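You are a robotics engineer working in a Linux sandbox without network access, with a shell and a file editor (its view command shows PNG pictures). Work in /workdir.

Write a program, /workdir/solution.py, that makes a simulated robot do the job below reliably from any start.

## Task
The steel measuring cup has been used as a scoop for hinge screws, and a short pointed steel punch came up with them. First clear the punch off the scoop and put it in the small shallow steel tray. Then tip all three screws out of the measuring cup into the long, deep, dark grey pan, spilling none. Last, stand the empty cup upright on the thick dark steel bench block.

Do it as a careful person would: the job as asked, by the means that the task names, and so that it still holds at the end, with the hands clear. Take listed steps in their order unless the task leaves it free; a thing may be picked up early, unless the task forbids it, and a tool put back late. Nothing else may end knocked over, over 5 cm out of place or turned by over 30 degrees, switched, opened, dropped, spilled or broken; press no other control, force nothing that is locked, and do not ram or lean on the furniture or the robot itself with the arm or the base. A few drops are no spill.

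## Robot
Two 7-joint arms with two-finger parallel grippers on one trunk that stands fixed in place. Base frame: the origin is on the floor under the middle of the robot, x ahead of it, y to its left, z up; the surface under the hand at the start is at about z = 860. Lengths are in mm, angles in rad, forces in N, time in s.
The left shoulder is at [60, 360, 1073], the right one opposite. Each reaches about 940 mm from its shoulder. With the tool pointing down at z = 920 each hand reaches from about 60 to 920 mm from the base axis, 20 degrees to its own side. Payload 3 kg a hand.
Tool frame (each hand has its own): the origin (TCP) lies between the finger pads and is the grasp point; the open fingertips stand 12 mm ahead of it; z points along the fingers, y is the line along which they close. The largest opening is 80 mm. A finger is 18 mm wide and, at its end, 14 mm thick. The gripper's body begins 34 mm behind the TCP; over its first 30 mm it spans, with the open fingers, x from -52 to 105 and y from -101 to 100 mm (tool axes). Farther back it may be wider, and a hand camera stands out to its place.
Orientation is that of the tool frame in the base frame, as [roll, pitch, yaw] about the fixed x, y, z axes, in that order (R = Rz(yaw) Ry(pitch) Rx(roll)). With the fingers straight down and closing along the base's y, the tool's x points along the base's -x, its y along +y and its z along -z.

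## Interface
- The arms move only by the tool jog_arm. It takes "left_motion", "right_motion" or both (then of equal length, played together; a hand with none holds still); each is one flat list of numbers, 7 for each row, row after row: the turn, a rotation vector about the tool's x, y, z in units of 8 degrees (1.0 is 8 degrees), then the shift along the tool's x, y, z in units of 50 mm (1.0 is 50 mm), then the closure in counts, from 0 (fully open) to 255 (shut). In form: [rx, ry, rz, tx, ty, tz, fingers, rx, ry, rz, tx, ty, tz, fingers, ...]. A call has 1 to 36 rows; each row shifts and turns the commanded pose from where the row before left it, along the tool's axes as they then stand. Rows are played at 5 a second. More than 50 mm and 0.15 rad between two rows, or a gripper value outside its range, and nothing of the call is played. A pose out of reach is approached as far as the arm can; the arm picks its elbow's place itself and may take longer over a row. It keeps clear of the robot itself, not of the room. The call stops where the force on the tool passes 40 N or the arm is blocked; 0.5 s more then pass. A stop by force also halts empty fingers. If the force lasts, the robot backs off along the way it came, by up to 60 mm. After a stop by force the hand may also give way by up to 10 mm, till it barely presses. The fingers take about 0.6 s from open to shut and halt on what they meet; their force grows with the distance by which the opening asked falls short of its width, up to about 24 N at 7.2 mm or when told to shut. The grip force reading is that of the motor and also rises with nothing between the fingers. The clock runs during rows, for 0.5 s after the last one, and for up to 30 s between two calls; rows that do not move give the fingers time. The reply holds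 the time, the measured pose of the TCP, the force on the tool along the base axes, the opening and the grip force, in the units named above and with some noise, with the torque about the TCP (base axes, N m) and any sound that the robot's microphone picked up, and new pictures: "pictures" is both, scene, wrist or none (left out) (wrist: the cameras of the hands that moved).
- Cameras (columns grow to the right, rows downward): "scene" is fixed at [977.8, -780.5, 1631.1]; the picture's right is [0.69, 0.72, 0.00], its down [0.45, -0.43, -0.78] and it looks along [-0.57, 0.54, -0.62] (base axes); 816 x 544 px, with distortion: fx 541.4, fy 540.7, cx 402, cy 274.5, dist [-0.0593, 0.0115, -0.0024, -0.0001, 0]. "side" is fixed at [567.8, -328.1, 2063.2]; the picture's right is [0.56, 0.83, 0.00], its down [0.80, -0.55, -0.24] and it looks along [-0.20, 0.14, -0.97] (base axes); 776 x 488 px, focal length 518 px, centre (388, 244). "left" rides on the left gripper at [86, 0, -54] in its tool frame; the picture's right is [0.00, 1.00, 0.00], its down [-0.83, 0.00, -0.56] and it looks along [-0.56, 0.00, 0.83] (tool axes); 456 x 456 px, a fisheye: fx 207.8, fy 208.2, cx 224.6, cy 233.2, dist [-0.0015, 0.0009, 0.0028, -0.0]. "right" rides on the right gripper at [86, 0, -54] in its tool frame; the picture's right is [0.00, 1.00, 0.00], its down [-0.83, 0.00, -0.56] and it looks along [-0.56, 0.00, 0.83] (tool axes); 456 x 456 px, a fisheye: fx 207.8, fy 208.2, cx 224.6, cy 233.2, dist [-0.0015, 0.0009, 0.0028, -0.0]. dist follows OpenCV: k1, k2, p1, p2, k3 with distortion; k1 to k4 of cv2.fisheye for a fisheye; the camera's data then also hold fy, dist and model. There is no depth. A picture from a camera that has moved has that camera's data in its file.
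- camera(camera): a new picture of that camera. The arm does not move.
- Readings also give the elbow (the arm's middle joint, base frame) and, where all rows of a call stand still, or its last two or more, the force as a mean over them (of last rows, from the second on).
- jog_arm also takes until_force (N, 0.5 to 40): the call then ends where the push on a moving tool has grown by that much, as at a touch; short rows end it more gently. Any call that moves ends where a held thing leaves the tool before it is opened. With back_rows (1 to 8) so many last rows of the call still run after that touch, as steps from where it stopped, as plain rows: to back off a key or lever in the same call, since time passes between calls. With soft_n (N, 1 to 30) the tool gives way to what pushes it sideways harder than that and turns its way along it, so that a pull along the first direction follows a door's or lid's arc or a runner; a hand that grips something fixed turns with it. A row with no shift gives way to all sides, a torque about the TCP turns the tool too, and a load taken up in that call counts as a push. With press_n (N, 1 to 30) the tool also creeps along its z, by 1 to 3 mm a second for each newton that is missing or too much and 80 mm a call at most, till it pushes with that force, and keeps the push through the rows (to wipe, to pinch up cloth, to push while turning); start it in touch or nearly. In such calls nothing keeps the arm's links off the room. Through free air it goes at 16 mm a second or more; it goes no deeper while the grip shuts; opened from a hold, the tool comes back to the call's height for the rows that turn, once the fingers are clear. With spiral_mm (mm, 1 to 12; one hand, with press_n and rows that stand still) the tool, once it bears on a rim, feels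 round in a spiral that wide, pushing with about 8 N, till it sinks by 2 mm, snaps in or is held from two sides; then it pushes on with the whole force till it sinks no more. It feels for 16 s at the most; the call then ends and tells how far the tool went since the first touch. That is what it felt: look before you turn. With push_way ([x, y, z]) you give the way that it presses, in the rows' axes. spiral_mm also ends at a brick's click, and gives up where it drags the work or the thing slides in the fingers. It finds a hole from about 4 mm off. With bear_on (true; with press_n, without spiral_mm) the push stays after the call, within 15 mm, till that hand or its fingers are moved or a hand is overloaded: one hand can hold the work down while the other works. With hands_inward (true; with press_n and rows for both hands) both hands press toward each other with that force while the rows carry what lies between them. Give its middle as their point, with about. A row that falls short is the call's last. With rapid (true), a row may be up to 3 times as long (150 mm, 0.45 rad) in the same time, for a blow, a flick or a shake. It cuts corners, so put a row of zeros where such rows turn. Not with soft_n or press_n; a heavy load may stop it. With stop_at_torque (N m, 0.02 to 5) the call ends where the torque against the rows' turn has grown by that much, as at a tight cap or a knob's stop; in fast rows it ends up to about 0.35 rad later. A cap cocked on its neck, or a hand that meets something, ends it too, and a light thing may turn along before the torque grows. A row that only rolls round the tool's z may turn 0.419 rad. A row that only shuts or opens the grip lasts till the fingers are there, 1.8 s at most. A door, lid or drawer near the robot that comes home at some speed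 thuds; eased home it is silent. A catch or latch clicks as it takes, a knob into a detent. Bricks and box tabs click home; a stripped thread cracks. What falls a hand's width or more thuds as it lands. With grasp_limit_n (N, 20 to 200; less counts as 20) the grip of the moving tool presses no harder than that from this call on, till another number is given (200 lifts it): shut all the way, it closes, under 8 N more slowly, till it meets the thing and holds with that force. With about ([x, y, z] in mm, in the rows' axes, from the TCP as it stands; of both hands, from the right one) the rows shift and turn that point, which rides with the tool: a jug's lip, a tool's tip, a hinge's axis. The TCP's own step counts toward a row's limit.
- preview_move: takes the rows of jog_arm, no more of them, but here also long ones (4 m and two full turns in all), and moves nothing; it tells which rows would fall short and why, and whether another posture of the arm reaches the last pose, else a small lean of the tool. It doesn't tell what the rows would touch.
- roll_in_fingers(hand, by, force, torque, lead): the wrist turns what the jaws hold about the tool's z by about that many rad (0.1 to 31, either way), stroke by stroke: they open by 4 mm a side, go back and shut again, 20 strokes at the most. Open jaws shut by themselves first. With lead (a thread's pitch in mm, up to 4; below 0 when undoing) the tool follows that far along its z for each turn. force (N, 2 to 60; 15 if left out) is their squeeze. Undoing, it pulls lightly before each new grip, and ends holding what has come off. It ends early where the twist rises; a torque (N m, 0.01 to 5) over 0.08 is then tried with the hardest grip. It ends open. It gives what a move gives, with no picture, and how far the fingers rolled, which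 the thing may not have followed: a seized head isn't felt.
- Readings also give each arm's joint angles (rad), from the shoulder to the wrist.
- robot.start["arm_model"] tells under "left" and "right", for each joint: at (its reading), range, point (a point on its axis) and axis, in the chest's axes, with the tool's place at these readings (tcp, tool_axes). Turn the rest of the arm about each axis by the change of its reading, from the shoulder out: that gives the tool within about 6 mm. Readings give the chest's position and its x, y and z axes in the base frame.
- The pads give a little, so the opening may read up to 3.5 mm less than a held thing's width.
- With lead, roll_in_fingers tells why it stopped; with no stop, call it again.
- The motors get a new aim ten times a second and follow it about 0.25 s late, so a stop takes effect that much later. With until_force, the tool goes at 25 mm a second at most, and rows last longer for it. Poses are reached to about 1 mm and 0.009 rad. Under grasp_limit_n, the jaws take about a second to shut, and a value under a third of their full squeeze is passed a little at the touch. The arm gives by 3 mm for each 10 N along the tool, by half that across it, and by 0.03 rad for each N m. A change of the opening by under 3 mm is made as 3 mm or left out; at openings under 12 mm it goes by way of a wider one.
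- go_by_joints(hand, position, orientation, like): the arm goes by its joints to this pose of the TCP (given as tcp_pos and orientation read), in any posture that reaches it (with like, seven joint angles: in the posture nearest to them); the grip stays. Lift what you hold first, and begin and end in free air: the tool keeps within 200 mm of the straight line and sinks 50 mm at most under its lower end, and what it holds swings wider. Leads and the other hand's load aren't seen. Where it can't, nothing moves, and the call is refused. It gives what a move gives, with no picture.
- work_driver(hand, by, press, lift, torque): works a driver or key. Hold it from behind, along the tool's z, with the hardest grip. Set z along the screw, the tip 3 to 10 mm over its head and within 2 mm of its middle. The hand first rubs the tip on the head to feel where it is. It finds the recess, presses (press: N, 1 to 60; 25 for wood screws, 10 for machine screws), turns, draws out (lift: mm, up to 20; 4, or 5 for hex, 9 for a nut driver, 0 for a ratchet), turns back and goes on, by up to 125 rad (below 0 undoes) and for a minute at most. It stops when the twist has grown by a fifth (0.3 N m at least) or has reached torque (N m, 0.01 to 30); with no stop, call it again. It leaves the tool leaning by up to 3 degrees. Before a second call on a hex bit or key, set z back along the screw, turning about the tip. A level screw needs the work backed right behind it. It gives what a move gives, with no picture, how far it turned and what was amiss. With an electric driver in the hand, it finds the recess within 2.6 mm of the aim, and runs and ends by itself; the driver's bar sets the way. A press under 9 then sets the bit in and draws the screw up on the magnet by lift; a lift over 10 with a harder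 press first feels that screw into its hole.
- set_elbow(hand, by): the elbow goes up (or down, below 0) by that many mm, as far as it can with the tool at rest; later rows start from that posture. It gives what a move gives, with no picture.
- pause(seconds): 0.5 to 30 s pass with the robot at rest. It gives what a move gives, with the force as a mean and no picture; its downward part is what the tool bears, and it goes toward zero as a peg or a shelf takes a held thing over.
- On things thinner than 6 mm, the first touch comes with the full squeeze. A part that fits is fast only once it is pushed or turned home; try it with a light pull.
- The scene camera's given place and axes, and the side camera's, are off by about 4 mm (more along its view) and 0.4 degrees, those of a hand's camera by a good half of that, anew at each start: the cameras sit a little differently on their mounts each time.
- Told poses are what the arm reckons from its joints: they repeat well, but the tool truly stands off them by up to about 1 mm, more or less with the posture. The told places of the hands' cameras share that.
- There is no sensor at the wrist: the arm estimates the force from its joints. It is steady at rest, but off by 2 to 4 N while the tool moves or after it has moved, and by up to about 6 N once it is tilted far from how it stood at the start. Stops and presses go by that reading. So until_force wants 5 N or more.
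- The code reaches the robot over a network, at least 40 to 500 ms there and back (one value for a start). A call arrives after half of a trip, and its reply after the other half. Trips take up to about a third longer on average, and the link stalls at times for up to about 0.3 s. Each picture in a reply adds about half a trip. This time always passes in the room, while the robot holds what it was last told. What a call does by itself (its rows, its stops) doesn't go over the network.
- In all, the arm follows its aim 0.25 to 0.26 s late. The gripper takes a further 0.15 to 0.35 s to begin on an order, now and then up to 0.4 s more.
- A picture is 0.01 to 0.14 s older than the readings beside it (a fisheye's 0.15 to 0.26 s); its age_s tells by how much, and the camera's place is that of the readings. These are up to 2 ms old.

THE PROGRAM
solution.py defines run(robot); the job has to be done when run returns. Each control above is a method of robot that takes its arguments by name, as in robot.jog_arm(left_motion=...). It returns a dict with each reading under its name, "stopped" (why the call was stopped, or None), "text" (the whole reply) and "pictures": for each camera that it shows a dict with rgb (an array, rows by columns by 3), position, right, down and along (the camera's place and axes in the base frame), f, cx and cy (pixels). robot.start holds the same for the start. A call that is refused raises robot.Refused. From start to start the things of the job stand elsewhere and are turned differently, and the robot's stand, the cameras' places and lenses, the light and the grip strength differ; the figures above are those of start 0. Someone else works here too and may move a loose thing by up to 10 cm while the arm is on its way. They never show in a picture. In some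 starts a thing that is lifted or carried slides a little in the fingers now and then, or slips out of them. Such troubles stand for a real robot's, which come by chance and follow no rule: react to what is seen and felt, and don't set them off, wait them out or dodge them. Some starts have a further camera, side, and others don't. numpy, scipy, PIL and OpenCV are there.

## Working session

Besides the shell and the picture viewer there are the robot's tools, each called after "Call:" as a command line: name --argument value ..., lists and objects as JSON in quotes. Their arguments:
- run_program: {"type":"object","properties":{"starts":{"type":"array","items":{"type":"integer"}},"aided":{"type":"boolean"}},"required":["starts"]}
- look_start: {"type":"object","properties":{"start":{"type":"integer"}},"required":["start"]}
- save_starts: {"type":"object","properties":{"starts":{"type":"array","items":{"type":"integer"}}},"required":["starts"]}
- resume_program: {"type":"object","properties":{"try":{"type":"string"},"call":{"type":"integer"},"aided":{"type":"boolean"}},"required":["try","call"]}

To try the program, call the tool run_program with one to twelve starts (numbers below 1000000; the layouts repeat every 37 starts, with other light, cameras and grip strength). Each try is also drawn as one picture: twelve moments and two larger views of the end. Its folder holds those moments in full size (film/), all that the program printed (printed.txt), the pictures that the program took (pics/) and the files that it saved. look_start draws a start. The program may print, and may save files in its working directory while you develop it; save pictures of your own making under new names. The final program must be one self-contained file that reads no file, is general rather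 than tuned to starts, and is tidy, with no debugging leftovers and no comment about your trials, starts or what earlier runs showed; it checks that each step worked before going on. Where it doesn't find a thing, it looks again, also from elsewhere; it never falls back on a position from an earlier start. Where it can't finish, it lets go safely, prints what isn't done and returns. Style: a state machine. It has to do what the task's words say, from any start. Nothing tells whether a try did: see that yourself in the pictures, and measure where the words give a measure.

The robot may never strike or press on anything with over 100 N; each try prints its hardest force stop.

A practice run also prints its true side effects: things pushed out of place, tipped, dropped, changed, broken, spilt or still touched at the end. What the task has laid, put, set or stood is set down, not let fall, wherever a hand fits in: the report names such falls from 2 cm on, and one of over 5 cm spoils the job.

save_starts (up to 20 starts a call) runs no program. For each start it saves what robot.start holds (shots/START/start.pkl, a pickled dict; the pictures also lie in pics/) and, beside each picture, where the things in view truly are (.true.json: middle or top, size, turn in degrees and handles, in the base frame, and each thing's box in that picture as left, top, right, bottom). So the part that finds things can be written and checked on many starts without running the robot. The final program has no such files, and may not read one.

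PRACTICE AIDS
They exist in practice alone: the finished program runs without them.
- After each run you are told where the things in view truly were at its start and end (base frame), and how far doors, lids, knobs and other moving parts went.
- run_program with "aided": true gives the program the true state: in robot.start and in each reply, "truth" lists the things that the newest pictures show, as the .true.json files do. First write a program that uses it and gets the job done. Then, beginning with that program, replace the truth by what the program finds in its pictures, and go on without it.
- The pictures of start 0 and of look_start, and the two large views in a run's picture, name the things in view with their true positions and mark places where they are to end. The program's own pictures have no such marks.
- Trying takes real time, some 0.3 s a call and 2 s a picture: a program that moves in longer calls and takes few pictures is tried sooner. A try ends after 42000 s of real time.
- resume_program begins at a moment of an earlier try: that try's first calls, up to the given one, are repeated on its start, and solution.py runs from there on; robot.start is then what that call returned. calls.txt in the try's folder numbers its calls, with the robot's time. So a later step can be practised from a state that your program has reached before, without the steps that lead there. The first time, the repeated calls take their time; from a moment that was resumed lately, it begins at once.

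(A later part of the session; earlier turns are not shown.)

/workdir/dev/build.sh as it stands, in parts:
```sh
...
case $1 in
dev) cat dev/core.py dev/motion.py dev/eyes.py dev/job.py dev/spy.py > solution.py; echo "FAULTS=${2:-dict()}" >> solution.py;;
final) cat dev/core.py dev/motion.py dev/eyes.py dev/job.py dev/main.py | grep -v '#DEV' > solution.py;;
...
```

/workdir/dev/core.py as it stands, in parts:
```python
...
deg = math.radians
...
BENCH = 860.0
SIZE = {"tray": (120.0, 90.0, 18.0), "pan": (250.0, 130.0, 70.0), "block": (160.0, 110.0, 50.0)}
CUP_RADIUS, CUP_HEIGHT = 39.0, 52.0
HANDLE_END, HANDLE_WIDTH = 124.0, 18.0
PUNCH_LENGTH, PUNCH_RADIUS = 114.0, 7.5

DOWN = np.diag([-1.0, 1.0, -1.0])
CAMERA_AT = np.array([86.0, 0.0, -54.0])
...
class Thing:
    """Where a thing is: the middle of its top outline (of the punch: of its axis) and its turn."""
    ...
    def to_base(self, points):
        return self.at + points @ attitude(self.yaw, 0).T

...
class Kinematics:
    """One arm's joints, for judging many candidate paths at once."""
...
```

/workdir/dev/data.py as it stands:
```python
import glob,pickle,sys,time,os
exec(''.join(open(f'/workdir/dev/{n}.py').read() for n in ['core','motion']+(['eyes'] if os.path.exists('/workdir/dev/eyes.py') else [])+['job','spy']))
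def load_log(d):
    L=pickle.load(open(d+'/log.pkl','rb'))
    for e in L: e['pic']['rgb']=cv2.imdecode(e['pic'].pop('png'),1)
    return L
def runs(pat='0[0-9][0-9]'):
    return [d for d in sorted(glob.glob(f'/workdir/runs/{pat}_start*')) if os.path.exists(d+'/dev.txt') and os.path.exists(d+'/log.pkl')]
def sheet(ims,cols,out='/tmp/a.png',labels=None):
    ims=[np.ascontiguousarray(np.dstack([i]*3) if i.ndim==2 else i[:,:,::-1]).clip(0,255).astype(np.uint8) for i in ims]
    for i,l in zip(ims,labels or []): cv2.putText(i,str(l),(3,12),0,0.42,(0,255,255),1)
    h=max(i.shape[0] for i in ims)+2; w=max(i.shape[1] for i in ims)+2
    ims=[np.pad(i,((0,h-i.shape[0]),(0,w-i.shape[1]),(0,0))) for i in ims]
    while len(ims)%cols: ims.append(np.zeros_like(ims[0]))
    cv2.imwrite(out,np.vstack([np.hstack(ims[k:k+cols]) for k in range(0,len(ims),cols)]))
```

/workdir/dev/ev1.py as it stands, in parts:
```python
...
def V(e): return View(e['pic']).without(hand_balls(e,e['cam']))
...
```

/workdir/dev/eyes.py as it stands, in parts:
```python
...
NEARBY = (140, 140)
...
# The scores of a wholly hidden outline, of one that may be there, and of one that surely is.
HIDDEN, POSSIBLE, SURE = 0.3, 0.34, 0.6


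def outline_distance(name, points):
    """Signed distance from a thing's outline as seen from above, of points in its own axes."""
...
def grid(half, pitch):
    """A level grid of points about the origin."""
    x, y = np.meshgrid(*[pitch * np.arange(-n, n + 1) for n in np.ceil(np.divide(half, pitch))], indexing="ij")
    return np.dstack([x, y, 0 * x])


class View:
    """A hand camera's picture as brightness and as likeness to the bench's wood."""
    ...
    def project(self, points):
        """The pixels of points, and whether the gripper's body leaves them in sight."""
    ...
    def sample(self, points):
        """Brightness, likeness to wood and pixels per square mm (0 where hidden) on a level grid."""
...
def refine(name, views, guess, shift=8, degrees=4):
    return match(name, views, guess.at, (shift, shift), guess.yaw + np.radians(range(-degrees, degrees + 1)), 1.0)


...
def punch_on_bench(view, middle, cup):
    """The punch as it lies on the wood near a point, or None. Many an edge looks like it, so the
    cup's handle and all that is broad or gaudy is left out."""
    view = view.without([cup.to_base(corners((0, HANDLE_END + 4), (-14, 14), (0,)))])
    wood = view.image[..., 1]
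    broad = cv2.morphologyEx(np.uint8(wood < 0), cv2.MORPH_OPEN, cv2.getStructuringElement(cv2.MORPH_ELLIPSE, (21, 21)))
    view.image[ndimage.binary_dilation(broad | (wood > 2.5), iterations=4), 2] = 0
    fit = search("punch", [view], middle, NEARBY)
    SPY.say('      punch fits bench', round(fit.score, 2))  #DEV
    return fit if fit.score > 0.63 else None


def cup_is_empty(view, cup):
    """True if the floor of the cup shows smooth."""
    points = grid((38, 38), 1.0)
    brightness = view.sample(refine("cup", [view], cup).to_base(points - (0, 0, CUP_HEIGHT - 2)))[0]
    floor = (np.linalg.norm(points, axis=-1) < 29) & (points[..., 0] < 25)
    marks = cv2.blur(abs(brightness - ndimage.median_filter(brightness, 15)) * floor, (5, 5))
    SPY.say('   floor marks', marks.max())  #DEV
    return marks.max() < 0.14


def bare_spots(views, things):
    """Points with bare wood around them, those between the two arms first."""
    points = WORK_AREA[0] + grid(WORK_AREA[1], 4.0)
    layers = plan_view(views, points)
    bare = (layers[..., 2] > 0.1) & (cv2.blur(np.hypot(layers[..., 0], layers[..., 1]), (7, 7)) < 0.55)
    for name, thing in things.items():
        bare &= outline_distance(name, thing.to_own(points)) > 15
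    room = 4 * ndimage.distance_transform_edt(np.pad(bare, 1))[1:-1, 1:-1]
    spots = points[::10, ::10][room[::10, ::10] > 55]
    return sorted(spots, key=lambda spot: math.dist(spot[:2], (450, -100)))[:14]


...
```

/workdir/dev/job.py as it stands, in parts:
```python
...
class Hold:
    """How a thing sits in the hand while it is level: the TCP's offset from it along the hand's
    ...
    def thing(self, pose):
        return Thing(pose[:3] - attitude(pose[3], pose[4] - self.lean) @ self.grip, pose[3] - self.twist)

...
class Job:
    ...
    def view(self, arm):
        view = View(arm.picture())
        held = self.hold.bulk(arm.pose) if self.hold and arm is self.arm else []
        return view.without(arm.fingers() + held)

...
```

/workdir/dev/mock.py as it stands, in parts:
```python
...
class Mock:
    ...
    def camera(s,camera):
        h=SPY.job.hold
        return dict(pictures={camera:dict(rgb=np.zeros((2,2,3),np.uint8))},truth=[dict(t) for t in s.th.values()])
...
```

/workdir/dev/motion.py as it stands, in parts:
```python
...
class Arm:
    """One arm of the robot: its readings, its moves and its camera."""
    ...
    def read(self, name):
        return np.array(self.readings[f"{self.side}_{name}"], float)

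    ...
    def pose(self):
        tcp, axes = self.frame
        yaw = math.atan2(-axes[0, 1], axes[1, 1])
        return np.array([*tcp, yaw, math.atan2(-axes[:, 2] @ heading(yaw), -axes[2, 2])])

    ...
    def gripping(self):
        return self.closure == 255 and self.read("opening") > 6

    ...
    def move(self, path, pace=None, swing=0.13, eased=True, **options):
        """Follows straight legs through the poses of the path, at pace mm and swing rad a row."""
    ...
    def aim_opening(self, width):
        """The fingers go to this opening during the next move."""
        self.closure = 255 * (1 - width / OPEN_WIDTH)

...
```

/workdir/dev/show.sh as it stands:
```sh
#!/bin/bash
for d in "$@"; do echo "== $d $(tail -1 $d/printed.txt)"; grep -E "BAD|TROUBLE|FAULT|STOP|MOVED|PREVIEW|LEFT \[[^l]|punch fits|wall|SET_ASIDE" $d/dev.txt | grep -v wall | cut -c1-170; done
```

```bash
cd /workdir; dev/show.sh runs/016_* | grep -v "punch fits"; grep -h "punch fits" runs/016_*/dev.txt | awk '{print $4,$5}' | sort | tr '\n' ';'; echo; grep -hE "ends|floor" runs/016_*/dev.txt | awk '$2=="floor" || $3 ~ /\[ *-/ {print $2,$3,$4,$5}' | cut -c1-22 | tr '\n' ';'; echo; grep -B12 -A12 "TROUBLE" runs/016_start30/dev.txt | cut -c1-200
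```

```text
== runs/016_start29 The job is done.
  79.0    BAD punch [-16.2   6.1   0.5] 0 score 0.70
== runs/016_start30 The job is done.
 115.5    STOP [TIP_CUP] stopped in row 7 (left hand): the held thing left the tool; the commanded pose is now the measured one [388.5, 203.8, 1000.1] 0.0
 115.5    TROUBLE the left hand has lost what it held
== runs/016_start31 The job is done.
  53.6    MOVED [lifted punch] measuring cup [400.0, 342.0, 886.0] 90.0 -> [400.0, 333.0, 886.0] 91.0 tilt 0
 117.9    BAD pan [5. 8. 0.] 0 score 0.65
 121.8    BAD pan [5. 8. 0.] 0 score 0.75
== runs/016_start32 The job is done.
== runs/016_start33 The job is done.
== runs/016_start34 The job is done.
  68.0    MOVED [lifted punch] measuring cup [450.0, 242.0, 886.0] 90.0 -> [450.0, 234.0, 886.0] 90.0 tilt 0
== runs/016_start35 The job is done.
== runs/016_start36 The job is done.
== runs/016_start53 The job is done.
 131.6    TROUBLE the left arm has no way there
 133.2 SET_ASIDE
== runs/016_start61 The job is done.
 119.3    PREVIEW left hand would fall short: row 7, 8 (row 7: the arm would meet the other arm; short by 30.0 mm and 0.279 rad; another posture of the arm reaches the la
 119.3    PREVIEW left hand would fall short: row 7, 8 (row 7: the arm would meet the other arm; short by 23.0 mm and 0.14 rad; another posture of the arm reaches the las
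 119.3    PREVIEW left hand would fall short: row 7, 8 (row 7: the arm would meet the other arm; short by 41.0 mm and 0.209 rad; another posture of the arm reaches the la
 119.3    PREVIEW left hand would fall short: row 7, 8 (row 7: the arm would meet the other arm; short by 25.0 mm and 0.279 rad; another posture of the arm reaches the la
 119.3    TROUBLE the left arm has no way there
 119.3 SET_ASIDE
cup 0.61;cup 0.64;cup 0.64;cup 0.64;cup 0.65;cup 0.67;cup 0.68;cup 0.68;cup 0.68;cup 0.68;tray 0.58;tray 0.64;tray 0.7;tray 0.72;tray 0.72;tray 0.73;tray 0.74;tray 0.75;tray 0.77;tray 0.78;
floor marks 0.03243022;ends [-14.7 -6.6] ;floor marks 0.04263996;ends [-16.1 -6.1] ;floor marks 0.03536239;ends [-11.7 -11.7] ;floor marks 0.10271509;floor marks 0.03821468;ends [-15.6 -7.5] ;floor marks 0.04298687;ends [-16.1 -4.3] ;floor marks 0.03912620;ends [-14.3 -7.6] ;floor marks 0.03446373;ends [-11.1 -9.9] ;floor marks 0.03734997;ends [-12.1 -10.6] ;floor marks 0.06578504;
  84.4    err tray [-6. -2.  0.] 0 score 0.93
  87.4       punch fits tray 0.78
  87.4    err punch [-4.  -1.8  0.5] 0 score 0.78
  87.4    ends [-14.7  -6.6]
  87.4 TAKE_CUP
  94.2       track cup stay 0.92 moved 0.92 d=0
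  94.2    err cup [-0.3 -2.5  0. ] 1 score 0.92
 100.4       track cup stay 0.84 moved 0.84 d=0
 100.4    err cup [ 0.7 -4.5  0. ] 2 score 0.84
 112.3    inhand [lifted cup] cup [ 13.8   1.1 -17.1] tilt 10 dyaw -1 open 16.3 43.9
 112.3 TIP_CUP
 115.5    STOP [TIP_CUP] stopped in row 7 (left hand): the held thing left the tool; the commanded pose is now the measured one [388.5, 203.8, 1000.1] 0.0
 115.5    TROUBLE the left hand has lost what it held
 117.4 TAKE_CUP
 120.2    LEFT [look cup] measuring cup [396.0, 243.0, 886.0] 52.0 tilt 0
 120.2       track pan stay 1.03 moved 1.03 d=0
 120.2       track cup stay 0.10 moved 0.74 d=72
 120.2    err cup [-1.6 -1.3  0. ] -0 score 0.74
 127.0       track pan stay 1.01 moved 1.01 d=0
 127.0       track cup stay 0.98 moved 0.98 d=0
 127.0    err cup [-1.6 -2.3  0. ] -0 score 0.98
 133.6       track pan stay 0.70 moved 0.70 d=0
 133.6       track cup stay 0.83 moved 0.83 d=0
 133.6    err cup [-1.6 -3.3  0. ] 1 score 0.83
 145.4    inhand [lifted cup] cup [4.5 1.2 0.2] tilt 0 dyaw -1 open 17.5 44.3
```

```bash
cd /workdir; grep -h "inhand \[lifted cup\]" runs/0{09,12,13,15,16}_*/dev.txt | awk '{$1="";$2="";$3="";$4="";$5="";print}' | tr -s ' ' | tr '\n' ';' ; echo; for s in 31 34; do grep -B9 "MOVED" runs/016_start$s/dev.txt | grep -v track| cut -c1-150; done; cat > /tmp/p11.py <<'E'
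exec(open('/workdir/dev/ev1.py').read())
L=load_log('runs/016_start30'); ims=[]
for e in L:
    if e['tag']=='lifted cup':
        ims.append(cv2.resize(e['pic']['rgb'][130:456,60:400],None,fx=2,fy=2)); print([t for t in e['truth'] if 'cup' in t['name']], e['rd']['left_tcp_pos'], e['rd']['left_wrist_torque'])
sheet(ims,2)
E
python /tmp/p11.py; grep -A8 "^ *6[0-9]" runs/016_start30/calls.txt | sed -n 1,14p | cut -c1-200
```

```text
 [0.4 0.1 0.8] tilt 0 dyaw 0 open 17.8 42.6; [0.3 0.8 0.1] tilt 1 dyaw 0 open 17.6 33.9; [ 1.2 0.2 -0.3] tilt 0 dyaw 0 open 17.8 33.9; [-0.2 0.3 -0.5] tilt 0 dyaw 0 open 17.5 42.4; [0.6 0.5 0.7] tilt 0 dyaw 0 open 17.7 32.5; [ 0.4 0.2 -0.2] tilt 0 dyaw 0 open 18.0 21.3; [-0.1 0.2 0.3] tilt 1 dyaw 0 open 17.8 41.4; [-1.5 -0.1 0.7] tilt 0 dyaw 0 open 18.0 34.4; [ 0.1 -0.4 0. ] tilt 0 dyaw 0 open 17.8 28.2; [-0.2 0.3 0.5] tilt 1 dyaw 0 open 18.0 26.1; [-0.3 0.3 -0.3] tilt 0 dyaw -1 open 17.9 38.4; [ 0.6 -0.4 0.1] tilt 1 dyaw 0 open 17.9 38.6; [ 0.2 -0.6 -0.3] tilt 0 dyaw 0 open 17.8 24.6; [-0.7 -0.2 0.4] tilt 0 dyaw 0 open 17.9 29.6; [0.5 0.3 0.5] tilt 0 dyaw 0 open 18.4 30.2; [1.3 0.7 0.7] tilt 1 dyaw 0 open 17.9 26.6; [-0.1 0. -0.9] tilt 0 dyaw 0 open 17.8 44.9; [-0.1 -0.5 -0. ] tilt 0 dyaw 0 open 17.9 30.4; [-0.1 -0.4 -0.5] tilt 0 dyaw 0 open 17.8 36.0; [-0.2 0.4 0.8] tilt 0 dyaw 0 open 17.8 37.0; [-0.2 0.1 0.3] tilt 1 dyaw 0 open 17.8 29.8; [ 0.7 -1.6 0. ] tilt 0 dyaw 1 open 17.7 41.7; [ 1.3 -0.3 0.8] tilt 0 dyaw 0 open 17.8 42.5; [-1.9 0.5 0.1] tilt 0 dyaw 0 open 17.8 43.0; [-1.4 0.2 0.1] tilt 0 dyaw 0 open 17.8 44.3; [ 0.3 1.6 -0.1] tilt 0 dyaw -1 open 17.8 24.8; [3.7 0.3 0.5] tilt 0 dyaw 0 open 17.9 23.1; [ 5.9 -1.5 0.8] tilt 0 dyaw 1 open 17.6 30.9; [ 13.8 1.1 -17.1] tilt 10 dyaw -1 open 16.3 43.9; [4.5 1.2 0.2] tilt 0 dyaw -1 open 17.5 44.3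; [2.4 0.7 0.3] tilt 0 dyaw -1 open 17.8 21.5; [ 0.4 1.2 -0.2] tilt 0 dyaw -1 open 17.9 26.3; [ 1.2 0.1 -0.2] tilt 0 dyaw 0 open 17.9 37.5; [0.7 1.3 0.5] tilt 0 dyaw -1 open 17.9 40.8; [ 1.7 1.8 -1. ] tilt 0 dyaw -1 open 17.8 28.5; [-1.9 1.3 0.4] tilt 0 dyaw -1 open 18.0 35.0; [ 1.9 1.2 -0.3] tilt 1 dyaw -1 open 17.7 32.0; [-1.6 1.4 -0.6] tilt 0 dyaw -1 open 18.5 32.1; [ 3.1 0.1 -0. ] tilt 1 dyaw 0 open 17.6 35.3; [-1.7 1.5 -0.4] tilt 0 dyaw -1 open 17.9 34.6;
  34.2    err punch [-5.  2.  0.] 0 score 0.64
  34.2    ends [346.  272.7]
  37.4    err cup [-2.   4.5  0. ] -1 score 0.64
  43.1    err cup [-2.   4.5  0. ] -1 score 0.64
  53.6    inhand [lifted punch] punch [ 8.2  0.4 -0.6] tilt 1 dyaw 1 open 14.5 21.2
  53.6    MOVED [lifted punch] measuring cup [400.0, 342.0, 886.0] 90.0 -> [400.0, 333.0, 886.0] 91.0 tilt 0
  43.7    err punch [-5.  1.  0.] 0 score 0.61
  43.7    ends [408.3 332.7]
  49.3    err cup [-4.   2.5  0. ] 0 score 0.75
  56.3    err cup [-2.   2.5  0. ] 2 score 0.75
  68.0    inhand [lifted punch] punch [ 4.8 -0.3 -0.3] tilt 2 dyaw -1 open 14.1 41.3
  68.0    MOVED [lifted punch] measuring cup [450.0, 242.0, 886.0] 90.0 -> [450.0, 234.0, 886.0] 90.0 tilt 0
[{'name': 'measuring cup', 'centre': [400.0, 302.0, 960.0], 'size': [165.0, 78.0, 52.0], 'yaw': 90.0, 'tilt': 10, 'foot_top_z': [919.0, 1000.0], 'handles': [[400.0, 346.0, 992.0]]}] [399.9, 315.7, 1000.8] [-0.17, 0.03, -0.16]
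[{'name': 'measuring cup', 'centre': [396.0, 244.0, 976.0], 'size': [165.0, 78.0, 52.0], 'yaw': 52.0, 'tilt': 0, 'foot_top_z': [949.0, 1002.0], 'handles': [[426.0, 282.0, 1000.0]]}] [410.5, 261.9, 999.9] [-0.01, -0.18, -0.03]
60 107.9 s jog_arm
61 109.4 s jog_arm
62 111.2 s jog_arm
63 112.3 s jog_arm
64 112.7 s camera
65 113.3 s preview_move
66 115.5 s jog_arm
67 117.4 s jog_arm
68 117.8 s preview_move
69 119.1 s jog_arm
70 120.2 s jog_arm
71 120.5 s camera
72 124.2 s preview_move
73 125.9 s jog_arm
```

View /tmp/a.png

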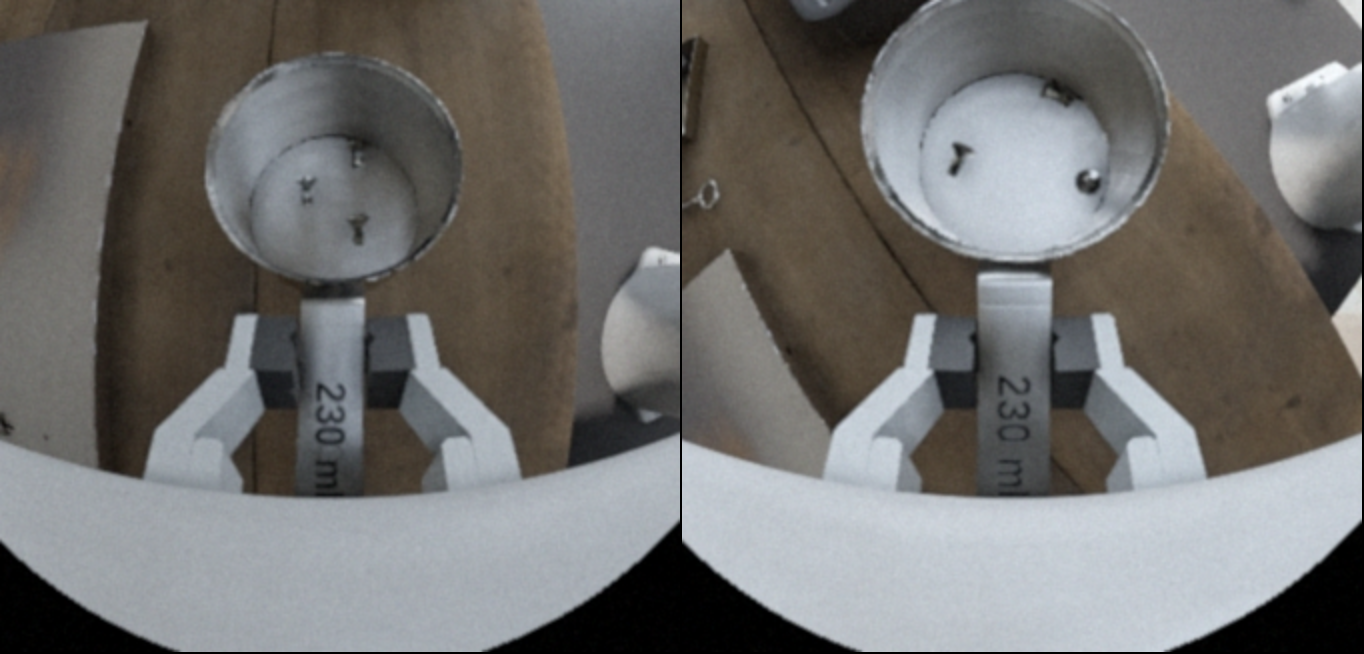

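```bash
cd /workdir; cat runs/010_start46/solution.py | tail -30 | cut -c1-200; cut -c1-220 runs/010_start46/printed.txt | head -30; cat runs/011_start46/solution.py | tail -22 | cut -c1-200;  cut -c1-220 runs/011_start46/printed.txt | head -40
```

```text
    room = centres[..., 2] - BENCH - radii
    for box in boxes:
        room = np.minimum(room, box_distance(centres, box) - radii)
    wrist = np.r_[:len(HAND_BALLS), len(HAND_BALLS) + 5]
    to_trunk = np.min([box_distance(centres[..., wrist, :], box) for box in TRUNK], 0) - radii[..., wrist]
    coarse = balls[..., [0, 10, 13, 16, 17, 18, 20, 22, 23], None, :]
    others = other_balls[[0, 10, 13, 16, 17, 18, 19, 20, 21, 22, 23, 24]]
    to_other = np.linalg.norm(coarse[..., :3] - others[:, :3], axis=-1) - coarse[..., 3] - others[:, 3]
    spare_reach = kinematics.span - np.linalg.norm(places[..., 4, :] - kinematics.shoulder, axis=-1)

    terms = np.array([0.001 * lengths.sum(1) + 0.3 * turns.sum(1),
                      UNFIT * (misses.max(1) > 3),
                      40 * shortfall(np.minimum(q - kinematics.low, kinematics.high - q), 0.22),
                      60 * shortfall(spare_reach, 25),
                      80 * shortfall(room[hand], 15),
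                      80 * shortfall(room[links], 50),
                      80 * shortfall(to_trunk, 40),
                      80 * shortfall(to_other, 80)])
    path_costs.terms, path_costs.q, path_costs.balls = terms.T, q, balls  #DEV
    overhang = np.where(centres[..., 2] < BENCH + 320, centres[..., 0] + radii, 0).max((1, 2))
    return np.where(terms.max(0) < UNFIT, terms.sum(0), np.inf), overhang
def run(robot):
    np.set_printoptions(suppress=True,precision=1)
    rd=dict(robot.start); L=Arm(robot,'left',rd); L.closure=255
    def show(tag):
        r=robot.camera(camera='scene')
        print(tag,rd['time_s'],L.pose[:3],L.read('opening'),L.read('gripper_force'),L.read('ft_force'),[(t['centre'],t['yaw'],t['tilt']) for t in r['truth'] if t['name']=='measuring cup'])
    show('start')
    s=L.move(at_height(L.pose,1008),pace=20); print(s, rd.get('heard')); show('after')
    L.hold_still(2); show('later')
start 82.1 [399.7 319.2 924.8] 17.7 33.4 [-0.6 -1.2 -3.1] [([400.0, 292.0, 901.0], 90.0, 0)]
stopped in row 4 (left hand): the held thing left the tool; the commanded pose is now the measured one None
after 84.1 [400.3 319.  968.1] 0.0 23.5 [-0.6 -1.6 -2.9] [([400.0, 298.0, 886.0], 90.0, 0)]
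later 85.8 [400.4 319.1 967.9] 0.0 23.5 [-0.5 -2.3 -3.6] [([400.0, 298.0, 886.0], 90.0, 0)]

    terms = np.array([0.001 * lengths.sum(1) + 0.3 * turns.sum(1),
                      UNFIT * (misses.max(1) > 3),
                      40 * shortfall(np.minimum(q - kinematics.low, kinematics.high - q), 0.22),
                      60 * shortfall(spare_reach, 25),
                      80 * shortfall(room[hand], 15),
                      80 * shortfall(room[links], 50),
                      80 * shortfall(to_trunk, 40),
                      80 * shortfall(to_other, 80)])
    path_costs.terms, path_costs.q, path_costs.balls = terms.T, q, balls  #DEV
    overhang = np.where(centres[..., 2] < BENCH + 320, centres[..., 0] + radii, 0).max((1, 2))
    return np.where(terms.max(0) < UNFIT, terms.sum(0), np.inf), overhang
def run(robot):
    np.set_printoptions(suppress=True,precision=1)
    rd=dict(robot.start); L=Arm(robot,'left',rd); L.closure=255
    def show(tag):
        r=robot.camera(camera='scene')
        print(tag,rd['time_s'],L.pose[:3],L.read('opening'),L.read('gripper_force'),L.read('ft_force'),[(t['centre'],t['yaw'],t['tilt']) for t in r['truth'] if t['name']=='measuring cup'])
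    show('start')
    for k in range(14):
        s=L.move(shifted(L.pose,z=6),pace=3,eased=False); show(str(s)[:20])
        if s: break
start 82.1 [399.7 319.2 924.8] 17.7 33.4 [-0.6 -1.2 -3.1] [([400.0, 292.0, 901.0], 90.0, 0)]
stopped in row 2 (le 84.0 [400.5 319.1 930.4] 0.0 23.5 [ 0.1 -0.7 -1.9] [([400.0, 300.0, 886.0], 90.0, 0)]
```

```bash
cd /workdir; grep -E "TAKE_CUP|err cup|lifted cup" runs/016_start33/dev.txt | tail -4 | cut -c1-90; awk '$2>75 && $2<100' runs/016_start33/calls.txt | tr '\n' ';'
cat dev/core.py dev/motion.py | grep -v '#DEV' > solution.py; cat >> solution.py <<'E'
def run(robot):
    np.set_printoptions(suppress=True,precision=1)
    rd=dict(robot.start); rd.setdefault('arm_model',None)
    Kinematics.__init__=lambda *a:None
    L=Arm(robot,'left',rd); L.aim_opening(45)
    def cup():
        r=robot.camera(camera='left'); return [(t['centre'],t['tilt']) for t in r['truth'] if t['name']=='measuring cup']
    for lean,x in((45,70),(45,62),(35,70),(35,62)):
        P=lambda d:np.array([400,299.5+x,912-d,np.pi/2,deg(lean)])
        L.move(P(-30),pace=15); L.move(P(2),pace=10)
        for d in range(6,31,4):
            s=L.move(P(d),pace=2,eased=False,until_force=5); c=cup()
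            print(lean,x,d,L.pose[2].round(1),L.read('ft_force'),c,s and 'STOP')
            if s or c[0][1]>2: break
        L.move(P(-30),pace=10)
E
```

```text
  88.0    err cup [ 5.  -0.5  0. ] 1 score 0.94
  94.2    err cup [ 4.  -0.5  0. ] 0 score 0.85
 105.0    inhand [lifted cup] cup [ 1.2  0.1 -0.2] tilt 0 dyaw 0 open 17.9 37.5
 147.5    err cup [ 4.8 -0.2  0. ] 1 score 0.71
45 75.3 s jog_arm;46 76.7 s jog_arm;47 78.1 s jog_arm;48 78.9 s jog_arm;49 78.9 s camera;50 81.3 s jog_arm;51 81.4 s camera;52 81.8 s preview_move;53 87.2 s jog_arm;54 88.0 s jog_arm;55 88.1 s camera;56 93.4 s jog_arm;57 94.2 s jog_arm;58 94.3 s camera;59 99.5 s jog_arm;
```

Call:
resume_program --try "runs/016_start33" --call 58 --aided true

```text
start 33: the program ran to its end; ended at 132 s after 44 calls; force stops 0; side effects: none; picture: runs/017_start33/film.png
truly, at the start (base frame, mm): centre punch middle [401.0, 299.0, 918.0], turned -91.0 degrees; screw tray middle [615.0, -28.0, 869.0], turned -70.0 degrees; measuring cup middle [400.0, 342.0, 886.0], turned 90.0 degrees; degreasing pan middle [361.0, 44.0, 895.0], turned 42.0 degrees; hinge screw middle [390.0, 312.0, 870.0], turned -90.0 degrees; hinge screw middle [412.0, 300.0, 870.0], turned -90.0 degrees; steel bench block middle [380.0, -419.0, 885.0], turned -47.0 degrees; right fixing tab middle [872.0, -10.0, 1125.0], turned to 50.0 degrees (shut 0.0, open 60.0); screwdriver middle [607.0, -156.0, 872.0], turned -10.0 degrees; locker box hinge middle [784.0, -5.0, 985.0], turned to 0.0 degrees (shut 0.0, open 95.0); steel offcut middle [525.0, -347.0, 866.0], turned -85.0 degrees; locker box door stop middle [783.0, 258.0, 985.0], turned to 40.0 degrees (shut -45.0, open 60.0); locker box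 door panel middle [635.0, 326.0, 870.0], turned -92.0 degrees; spare locker key middle [560.0, 115.0, 862.0], turned -20.0 degrees; left fixing tab middle [872.0, 220.0, 1125.0], turned to 50.0 degrees (shut 0.0, open 60.0); ball-peen hammer middle [674.0, -246.0, 873.0], turned -2.0 degrees
truly, at the end (base frame, mm): centre punch middle [616.0, -29.0, 869.0], turned 54.0 degrees; screw tray middle [615.0, -28.0, 869.0], turned -70.0 degrees; measuring cup middle [400.0, 333.0, 886.0], turned 90.0 degrees; degreasing pan middle [361.0, 44.0, 895.0], turned 42.0 degrees; hinge screw middle [390.0, 302.0, 870.0], turned -90.0 degrees; hinge screw middle [390.0, 278.0, 870.0], turned -90.0 degrees; hinge screw middle [412.0, 290.0, 870.0], turned -90.0 degrees; steel bench block middle [380.0, -419.0, 885.0], turned -47.0 degrees; locker box door panel middle [635.0, 326.0, 870.0], turned -92.0 degrees; spare locker key middle [560.0, 115.0, 862.0], turned -20.0 degrees; sanding block middle [620.0, 600.0, 875.0], turned -5.0 degrees; vice jaw middle [250.0, -800.0, 930.0], slid to 0.0 (shut 0.0, open 80.0); locker box door stop middle [783.0, 258.0, 985.0], turned to 40.0 degrees (shut -45.0, open 60.0); vice screw bar middle [175.0, -800.0, 906.0], turned to 0.0 degrees (shut 0.0, open 200.0); middle bench drawer middle [445.0, -25.0, 728.0], slid to 0.0 (shut 0.0, open 320.0)
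truly, parts that move: right fixing tab turns from 0 (shut) to 60 (open) degrees: 50 at the start, 50 to 50 on the way, 50 at the end; locker box hinge turns from 0 (shut) to 95 (open) degrees: 0 at the start, 0 to 0 on the way, 0 at the end; locker box door stop turns from -45 (shut) to 60 (open) degrees: 40 at the start, 40 to 40 on the way, 40 at the end; left fixing tab turns from 0 (shut) to 60 (open) degrees: 50 at the start, 50 to 50 on the way, 50 at the end; bench grinder wheels turns from 0 (shut) to 180 (open) degrees: 0 at the start, 0 to 0 on the way, 0 at the end; bent end of the strip turns from 0 (shut) to 60 (open) degrees: 35 at the start, 35 to 35 on the way, 35 at the end; vice jaw slides from 0 (shut) to 80 (open) mm: 0 at the start, 0 to 0 on the way, 0 at the end; vice screw bar turns from 0 (shut) to 200 (open) degrees: 0 at the start, 0 to 0 on the way, 0 at the end
45 70 6 906.1 [ 1.  -0.1 -1.9] [([400.0, 342.0, 886.0], 0)] None
45 70 10 902.4 [ 0.9 -1.3 -0.7] [([400.0, 342.0, 886.0], 0)] None
45 70 14 898.0 [ 0.8 -0.9 -0.7] [([400.0, 342.0, 886.0], 3)] None
45 62 6 906.6 [ 0.1 -0.9  0.2] [([400.0, 341.0, 886.0], 2)] None
45 62 10 901.7 [-0.9 -1.3  0.1] [([400.0, 338.0, 885.0], 4)] None
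35 70 6 905.9 [-0.5 -0.8  0. ] [([400.0, 337.0, 886.0], 0)] None
35 70 10 902.0 [ 0.  -0.3  0.2] [([400.0, 337.0, 886.0], 0)] None
35 70 14 898.4 [-0.5 -0.7  0.1] [([400.0, 337.0, 886.0], 0)] None
35 70 18 893.4 [-1.7 -1.4 -0.1] [([400.0, 337.0, 886.0], 0)] None
35 70 22 890.6 [-1.4 -1.2 -0.4] [([400.0, 337.0, 886.0], 1)] None
35 70 26 885.6 [ 0.1 -1.6 -0.2] [([400.0, 339.0, 885.0], 5)] None
35 62 6 905.8 [ 1.   0.  -1.3] [([400.0, 336.0, 886.0], 0)] None
35 62 10 901.9 [ 0.8 -0.8 -0.8] [([400.0, 336.0, 886.0], 0)] None
35 62 14 898.2 [-0.7 -1.4 -0.8] [([400.0, 336.0, 886.0], 0)] None
35 62 18 893.9 [-1.4  0.8 -0.3] [([400.0, 336.0, 886.0], 1)] None
35 62 22 890.1 [-1.4  0.6 -0.2] [([400.0, 334.0, 885.0], 3)] None
```

```bash
cd /workdir; cat > /tmp/p12.py <<'E'
exec(open('/workdir/dev/ev1.py').read())
for d in runs('01[2356]'):
    L=load_log(d); o={'cup':[],'punch':[]}; sc=[]
    for e in L:
        if e['hold'] and e['cam']==e['arm']:
            h=Hold(**e['hold']); rd=e['rd']; side=e['arm']; o[h.name].append(rd[side+'_opening'])
            if h.name=='cup':
                a=Arm.__new__(Arm); a.side=side; a.readings=rd
                if abs(a.pose[4]-h.lean)<0.05:
                    x=h.thing(a.pose); f=refine('cup',[View(e['pic'])],x); sc.append(f'{f.score:.2f}')
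    if o['cup']: print(d[-11:],'punch',min(o['punch']),max(o['punch']),'cup',min(o['cup']),max(o['cup']),' '.join(sc[:9]))
E
python /tmp/p12.py
```

```text
012_start16 punch 14.5 14.5 cup 17.9 18.4 0.64 0.59 0.57 0.58 0.42 0.53 0.60 0.58 0.58
012_start17 punch 14.4 14.4 cup 17.9 18.3 0.75 0.60 0.60 0.56 0.57 0.56 0.54 0.57 0.51
012_start18 punch 14.3 14.3 cup 17.8 18.4 0.73 0.60 0.57 0.58 0.58 0.58 0.60 0.58 0.63
012_start19 punch 14.4 14.4 cup 17.9 18.2 0.75 0.62 0.63 0.48 0.50 0.51 0.58 0.50 0.58
012_start20 punch 14.3 14.5 cup 17.8 18.3 0.73 0.61 0.62 0.53 0.54 0.53 0.55 0.55 0.53
012_start21 punch 14.2 14.2 cup 17.8 18.4 0.68 0.62 0.61 0.60 0.60 0.60 0.62 0.63 0.56
/012_start5 punch 14.3 14.3 cup 17.8 18.3 0.72 0.63 0.63 0.60 0.59 0.59 0.55 0.61 0.60
/012_start7 punch 14.3 14.3 cup 17.7 18.4 0.67 0.55 0.56 0.57 0.57 0.56 0.56 0.59 0.57
/013_start8 punch 14.3 14.3 cup 17.8 18.4 0.66 0.59 0.59 0.63
/013_start9 punch 14.2 14.2 cup 17.8 18.5 0.66 0.56 0.58 0.63
015_start23 punch 14.3 14.4 cup 17.8 18.4 0.65 0.61 0.53 0.54 0.64 0.65 0.62
015_start26 punch 14.4 14.4 cup 17.8 18.2 0.73 0.62 0.64 0.64 0.64 0.60
015_start27 punch 14.4 14.4 cup 17.9 18.2 0.67 0.57 0.55 0.55 0.67 0.67 0.64
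016_start29 punch 14.4 14.4 cup 17.6 18.1 0.64 0.59 0.60 0.65
016_start30 punch 14.3 14.3 cup 16.3 18.1 0.35 0.64 0.60 0.61 0.58
016_start31 punch 14.5 14.5 cup 17.8 18.2 0.63 0.61 0.63 0.61
016_start32 punch 14.4 14.4 cup 17.9 18.2 0.69 0.56 0.57 0.59
016_start33 punch 14.4 14.4 cup 17.6 18.2 0.74 0.55 0.56 0.65
016_start34 punch 14.1 14.1 cup 17.9 18.2 0.69 0.59 0.57 0.62
016_start35 punch 14.5 14.5 cup 17.8 18.3 0.72 0.61 0.63 0.53
016_start36 punch 14.4 14.4 cup 17.9 18.5 0.68 0.62 0.63 0.63
016_start53 punch 14.3 14.3 cup 17.7 18.5 0.69 0.63 0.63 0.62 0.62 0.61
016_start61 punch 14.4 14.4 cup 17.6 18.2 0.73 0.73 0.74 0.62 0.62 0.70
```

```bash
cd /workdir; cat > /tmp/p10.py <<'E'
exec(open('/workdir/dev/ev1.py').read())
def strays(view,middle):
    points=np.array([*middle[:2],BENCH+3])+grid(NEARBY,1.0)
    b,wood,den=view.sample(points)
    wood=cv2.GaussianBlur(wood,(0,0),1.5)
    around=cv2.morphologyEx(cv2.morphologyEx(wood,cv2.MORPH_OPEN,np.ones((9,9))),cv2.MORPH_CLOSE,np.ones((17,17)))
    dip=around-wood
    odd=np.pad(((dip>0.2)|(wood<0.2)|(den<0.2))[1:-1,1:-1],1,constant_values=True)
    labels,n=ndimage.label(ndimage.binary_dilation(odd,iterations=2))
    out=[]
    for k,box in enumerate(ndimage.find_objects(labels),1):
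        size=max(labels[box].shape); m=labels==k
        if 8<size<30: out.append((dip[m].max(),np.ptp(b[m]),size,np.average(points[m],0,np.maximum(dip[m],1e-6))))
    return out
res=[];nv=0
for d in runs('0[01][0-9]'):
    L=load_log(d); seen=0
    for e in L:
        pos=e['pic']['position']
        if e['hold'] or not e['things'] or 'cup' not in e['things'] or pos[2]>1170 or pos[2]<1100 or not e['tag'].startswith(('look cup','spot')): continue
        if seen>=6 and not d.endswith('012_start7'): break
        seen+=1; v=V(e); nv+=1
        for s,c,z,p in strays(v,pos): res.append((s,d[-11:],p,v,c,z))
res.sort(key=lambda r:-r[0]); ims=[];lab=[]
for s,d,p,v,c,z in res[:30]:
    P=p+grid((35,35),0.5); im=cv2.remap(v.camera['rgb'],np.float32(v.project(P)[0]),None,1).astype(float); ims.append(255*(im/np.percentile(im,99)).clip(0,1)**.7); lab.append(f'{d[-2:]} {s:.2f} {c:.2f} {z}')
print(nv,len(res),[round(float(r[0]),2) for r in res[::5]])
sheet(ims,10,labels=lab)
E
time python /tmp/p10.py
```

```text
184 335 [1.17, 0.47, 0.44, 0.42, 0.4, 0.39, 0.37, 0.37, 0.36, 0.35, 0.34, 0.34, 0.33, 0.32, 0.31, 0.31, 0.31, 0.31, 0.3, 0.3, 0.29, 0.29, 0.28, 0.28, 0.28, 0.28, 0.28, 0.27, 0.27, 0.27, 0.27, 0.26, 0.26, 0.26, 0.25, 0.25, 0.25, 0.25, 0.25, 0.25, 0.25, 0.25, 0.24, 0.24, 0.24, 0.24, 0.24, 0.23, 0.23, 0.23, 0.23, 0.23, 0.23, 0.23, 0.22, 0.22, 0.22, 0.22, 0.22, 0.22, 0.22, 0.21, 0.21, 0.21, 0.21, 0.18, 0.15]
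real	0m15.595s
user	0m14.240s
sys	0m0.817s
```

View /tmp/a.png

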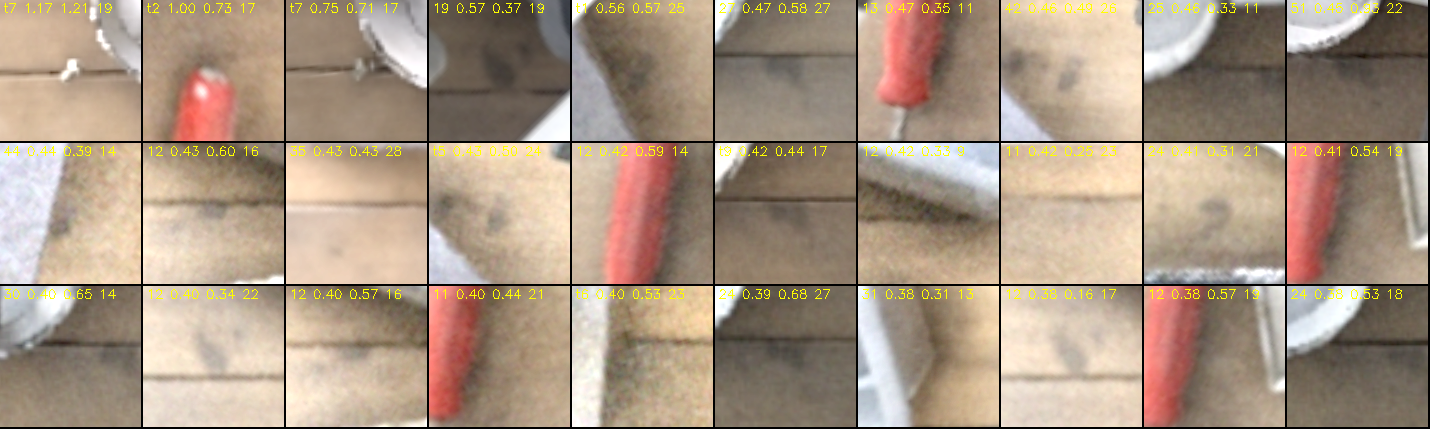

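```bash
cd /workdir; cat > /tmp/p8.py <<'E'
exec(open('/workdir/dev/ev1.py').read())
ims=[];lab=[]
for d in runs('016'):
    L=load_log(d)
    es=[e for e in L if e['tag']=='end pan']
    if not es: continue
    e=es[-1]; pan=Thing(**e['things']['pan']); v=V(e)
    pan=refine('pan',[v],pan)
    G=grid((125,65),1.0); P=pan.to_base(G-(0,0,64))
    b,w,den=v.sample(P)
    floor=(outline_distance('pan',G)<-12)&(den>0)
    flat=cv2.medianBlur(cv2.medianBlur(b,5),5)
    r=abs(b-ndimage.median_filter(b,17))*floor
    m=cv2.GaussianBlur(r,(0,0),2.5)
    m=m-np.maximum(ndimage.grey_opening(m,(25,1)),ndimage.grey_opening(m,(1,25)))
    pk=(m==ndimage.maximum_filter(m,9))&(m>0.02)
    print(d[-11:],e['pic']['position'][2],np.sort(m[pk])[::-1][:6].astype(float).round(2).tolist())
    ims.append(np.hstack([m*1500,np.exp(b)*2.5]))
sheet(ims,5)
E
python /tmp/p8.py
```

```text
016_start29 1054.7 [0.62, 0.45, 0.19, 0.18, 0.08, 0.07]
016_start30 1055.1 [0.22, 0.21, 0.2, 0.13, 0.07, 0.06]
016_start31 1055.1 [0.54, 0.35, 0.12, 0.12, 0.04, 0.04]
016_start32 1055.5 [0.25, 0.15, 0.13, 0.13, 0.12, 0.1]
016_start33 1055.3 [0.56, 0.45, 0.28, 0.12, 0.05, 0.04]
016_start34 1054.8 [0.22, 0.18, 0.15, 0.09, 0.07, 0.07]
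016_start35 1054.7 [0.45, 0.42, 0.09, 0.06, 0.04, 0.04]
016_start36 1055.0 [0.57, 0.26, 0.11, 0.1, 0.08, 0.07]
016_start53 1055.8 [0.63, 0.55, 0.19, 0.08, 0.04, 0.03]
016_start61 1055.7 [0.29, 0.26, 0.24, 0.15, 0.11, 0.05]
```

View /tmp/a.png

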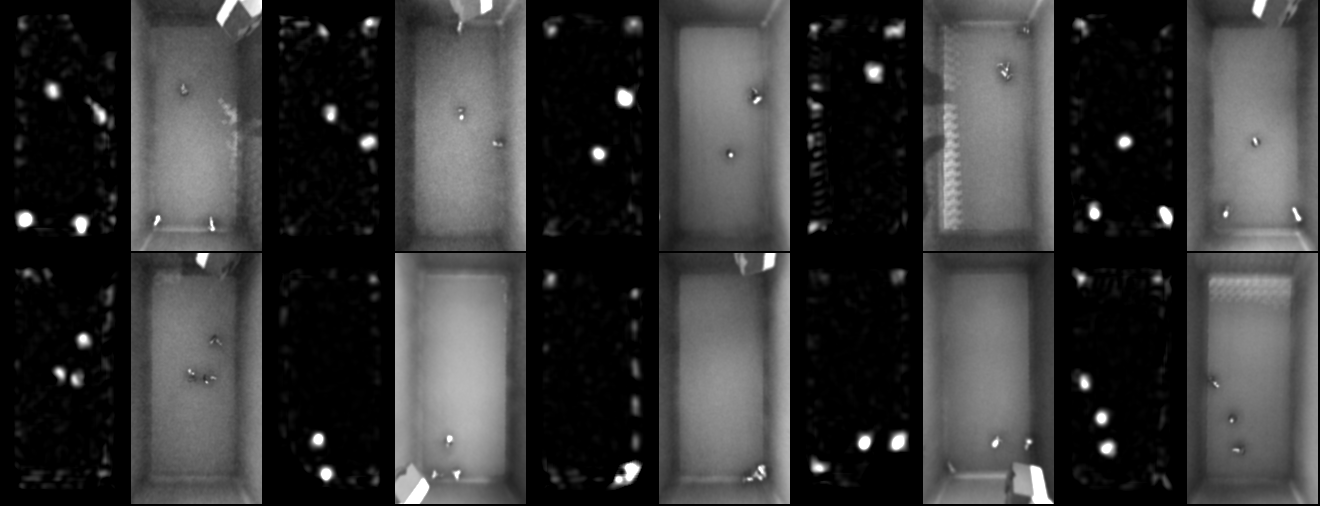

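```bash
cd /workdir; cat > /tmp/p13.py <<'E'
exec(open('/workdir/dev/ev1.py').read())
def marks(view,points,floor):
    b,_,den=view.sample(points)
    m=cv2.GaussianBlur(abs(b-ndimage.median_filter(b,17))*(floor&(den>0)),(0,0),2.5)
    return float((m-np.maximum(ndimage.grey_opening(m,(25,1)),ndimage.grey_opening(m,(1,25)))).max())
R={k:[] for k in('empty','full','old empty','old full','pan0','pan3')}
class Q:
    def say(s,*a): s.last=a
SPY=Q()
for d in runs('0[01][0-9]'):
    L=load_log(d); tipped=False
    for e in L:
        if e['tag']=='end pan' and e['pic']['position'][2]>1100 or e['tag']=='end pan' and '016' in d:
            v=V(e); pan=refine('pan',[v],Thing(**e['things']['pan'])); G=grid((125,65),1.0)
            if pan.score>.6: R['pan3' if tipped else 'pan0'].append(round(marks(v,pan.to_base(G-(0,0,64)),outline_distance('pan',G)<-12),2))
        if e['hold'] and e['hold']['name']=='cup' and e['tag'] in('upright','lifted cup','look block'):
            if e['tag']=='upright': tipped=True
            h=Hold(**e['hold']); a=Arm.__new__(Arm); a.side=e['arm']; a.readings=e['rd']
            if e['tag']=='lifted cup' and tipped: continue
            v=View(e['pic']); cup=h.thing(a.pose); cup_is_empty(v,cup); k='full' if e['tag']=='lifted cup' else 'empty'
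            R['old '+k].append(round(float(SPY.last[1]),2))
            G=grid((38,38),1.0); R[k].append(round(marks(v,refine("cup",[v],cup).to_base(G-(0,0,CUP_HEIGHT-2)),(np.linalg.norm(G,axis=-1)<29)&(G[...,0]<25)),2))
for k,v in R.items(): v=sorted(v); print(k,len(v),v[:8],'...',v[-8:])
E
python /tmp/p13.py
```

```text
empty 59 [0.01, 0.01, 0.01, 0.01, 0.01, 0.01, 0.02, 0.02] ... [0.03, 0.03, 0.03, 0.04, 0.04, 0.04, 0.07, 0.08]
full 44 [0.13, 0.15, 0.15, 0.17, 0.17, 0.18, 0.19, 0.19] ... [0.42, 0.42, 0.45, 0.53, 0.55, 0.59, 0.61, 0.65]
old empty 59 [0.02, 0.02, 0.02, 0.03, 0.03, 0.03, 0.03, 0.03] ... [0.06, 0.06, 0.06, 0.06, 0.07, 0.07, 0.1, 0.14]
old full 44 [0.22, 0.24, 0.26, 0.27, 0.3, 0.31, 0.31, 0.31] ... [0.57, 0.66, 0.67, 0.82, 0.88, 0.92, 0.99, 1.02]
pan0 6 [0.09, 0.1, 0.1, 0.12, 0.15, 0.2] ... [0.09, 0.1, 0.1, 0.12, 0.15, 0.2]
pan3 25 [0.22, 0.22, 0.25, 0.28, 0.29, 0.3, 0.31, 0.32] ... [0.55, 0.55, 0.56, 0.57, 0.6, 0.62, 0.63, 0.7]
```

```bash
cd /workdir; cp dev/job.py dev/job_v2.py; cp dev/eyes.py dev/eyes_v2.py; python - <<'E'
p='dev/eyes.py'; s=open(p).read()
old=s[s.index('def cup_is_empty'):s.index('def bare_spots')]
new='''def plainest_mark(view, thing, depth, points, floor):
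    """How much the plainest small thing stands out from a smooth floor that lies so deep in a thing."""
    brightness, _, density = view.sample(thing.to_base(points - (0, 0, depth)))
    rough = cv2.GaussianBlur(abs(brightness - ndimage.median_filter(brightness, 17)) * floor * (density > 0), (0, 0), 2.5)
    lines = np.maximum(ndimage.grey_opening(rough, (25, 1)), ndimage.grey_opening(rough, (1, 25)))
    SPY.say('   floor marks', (rough - lines).max())  #DEV
    return (rough - lines).max()


def screws_in_cup(view, cup):
    points = grid((38, 38), 1.0)
    floor = (np.linalg.norm(points, axis=-1) < 29) & (points[..., 0] < 25)
    return plainest_mark(view, refine("cup", [view], cup), CUP_HEIGHT - 2, points, floor) > 0.09


def screws_in_pan(view, pan):
    points = grid(np.divide(SIZE["pan"][:2], 2), 1.0)
    return plainest_mark(view, pan, SIZE["pan"][2] - 6, points, outline_distance("pan", points) < -12) > 0.15


def screws_on_bench(view, middle):
    """The places of screws near a point, the plainest first: small grey spots with wood all round."""
    points = np.array([*middle[:2], BENCH + SCREW_RADIUS]) + grid(NEARBY, 1.0)
    _, wood, density = view.sample(points)
    wood = cv2.GaussianBlur(wood, (0, 0), 1.5)
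    greyer = ndimage.grey_closing(ndimage.grey_opening(wood, 9), 17) - wood
    odd = (greyer > 0.2) | (wood < 0.2) | (wood > GAUDY) | (density < 0.2)
    patches, _ = ndimage.label(ndimage.binary_dilation(odd, iterations=2, border_value=1))
    found = []
    for number, box in enumerate(ndimage.find_objects(patches), 1):
        weights = np.maximum(greyer[box] - 0.2, 0) * (patches[box] == number)
        if 8 < max(weights.shape) < 30 and weights.max() > 0.4:
            found.append(Thing(np.average(points[box].reshape(-1, 3), 0, weights.ravel() ** 2), 0.0, weights.max()))
    SPY.say('   screws', [(f.at[:2].round().tolist(), round(float(f.score) + .2, 2)) for f in found])  #DEV
    return sorted(found, key=lambda screw: -screw.score)


'''
s=s.replace(old,new).replace("(wood > 2.5)","(wood > GAUDY)")
s=s.replace('''HIDDEN, POSSIBLE, SURE = 0.3, 0.34, 0.6
''','''HIDDEN, POSSIBLE, SURE = 0.3, 0.34, 0.6
# Likeness to wood goes by warmth of colour, from -1 for steel to 1 for wood; red paint goes beyond this.
GAUDY = 2.5
''')
open(p,'w').write(s)
p='dev/core.py'; s=open(p).read()
s=s.replace("PUNCH_LENGTH, PUNCH_RADIUS = 114.0, 7.5\n","PUNCH_LENGTH, PUNCH_RADIUS = 114.0, 7.5\nSCREW_RADIUS = 3.0\n")
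open(p,'w').write(s)
p='dev/motion.py'; s=open(p).read()
s=s.replace('self.read("opening") > 6','self.read("opening") > 1.5')
open(p,'w').write(s)
E
sed -n 1,75p dev/job.py | head -0; grep -n "" dev/job.py | sed -n '95,135p' | head -0; echo ok
```

```text
ok
```

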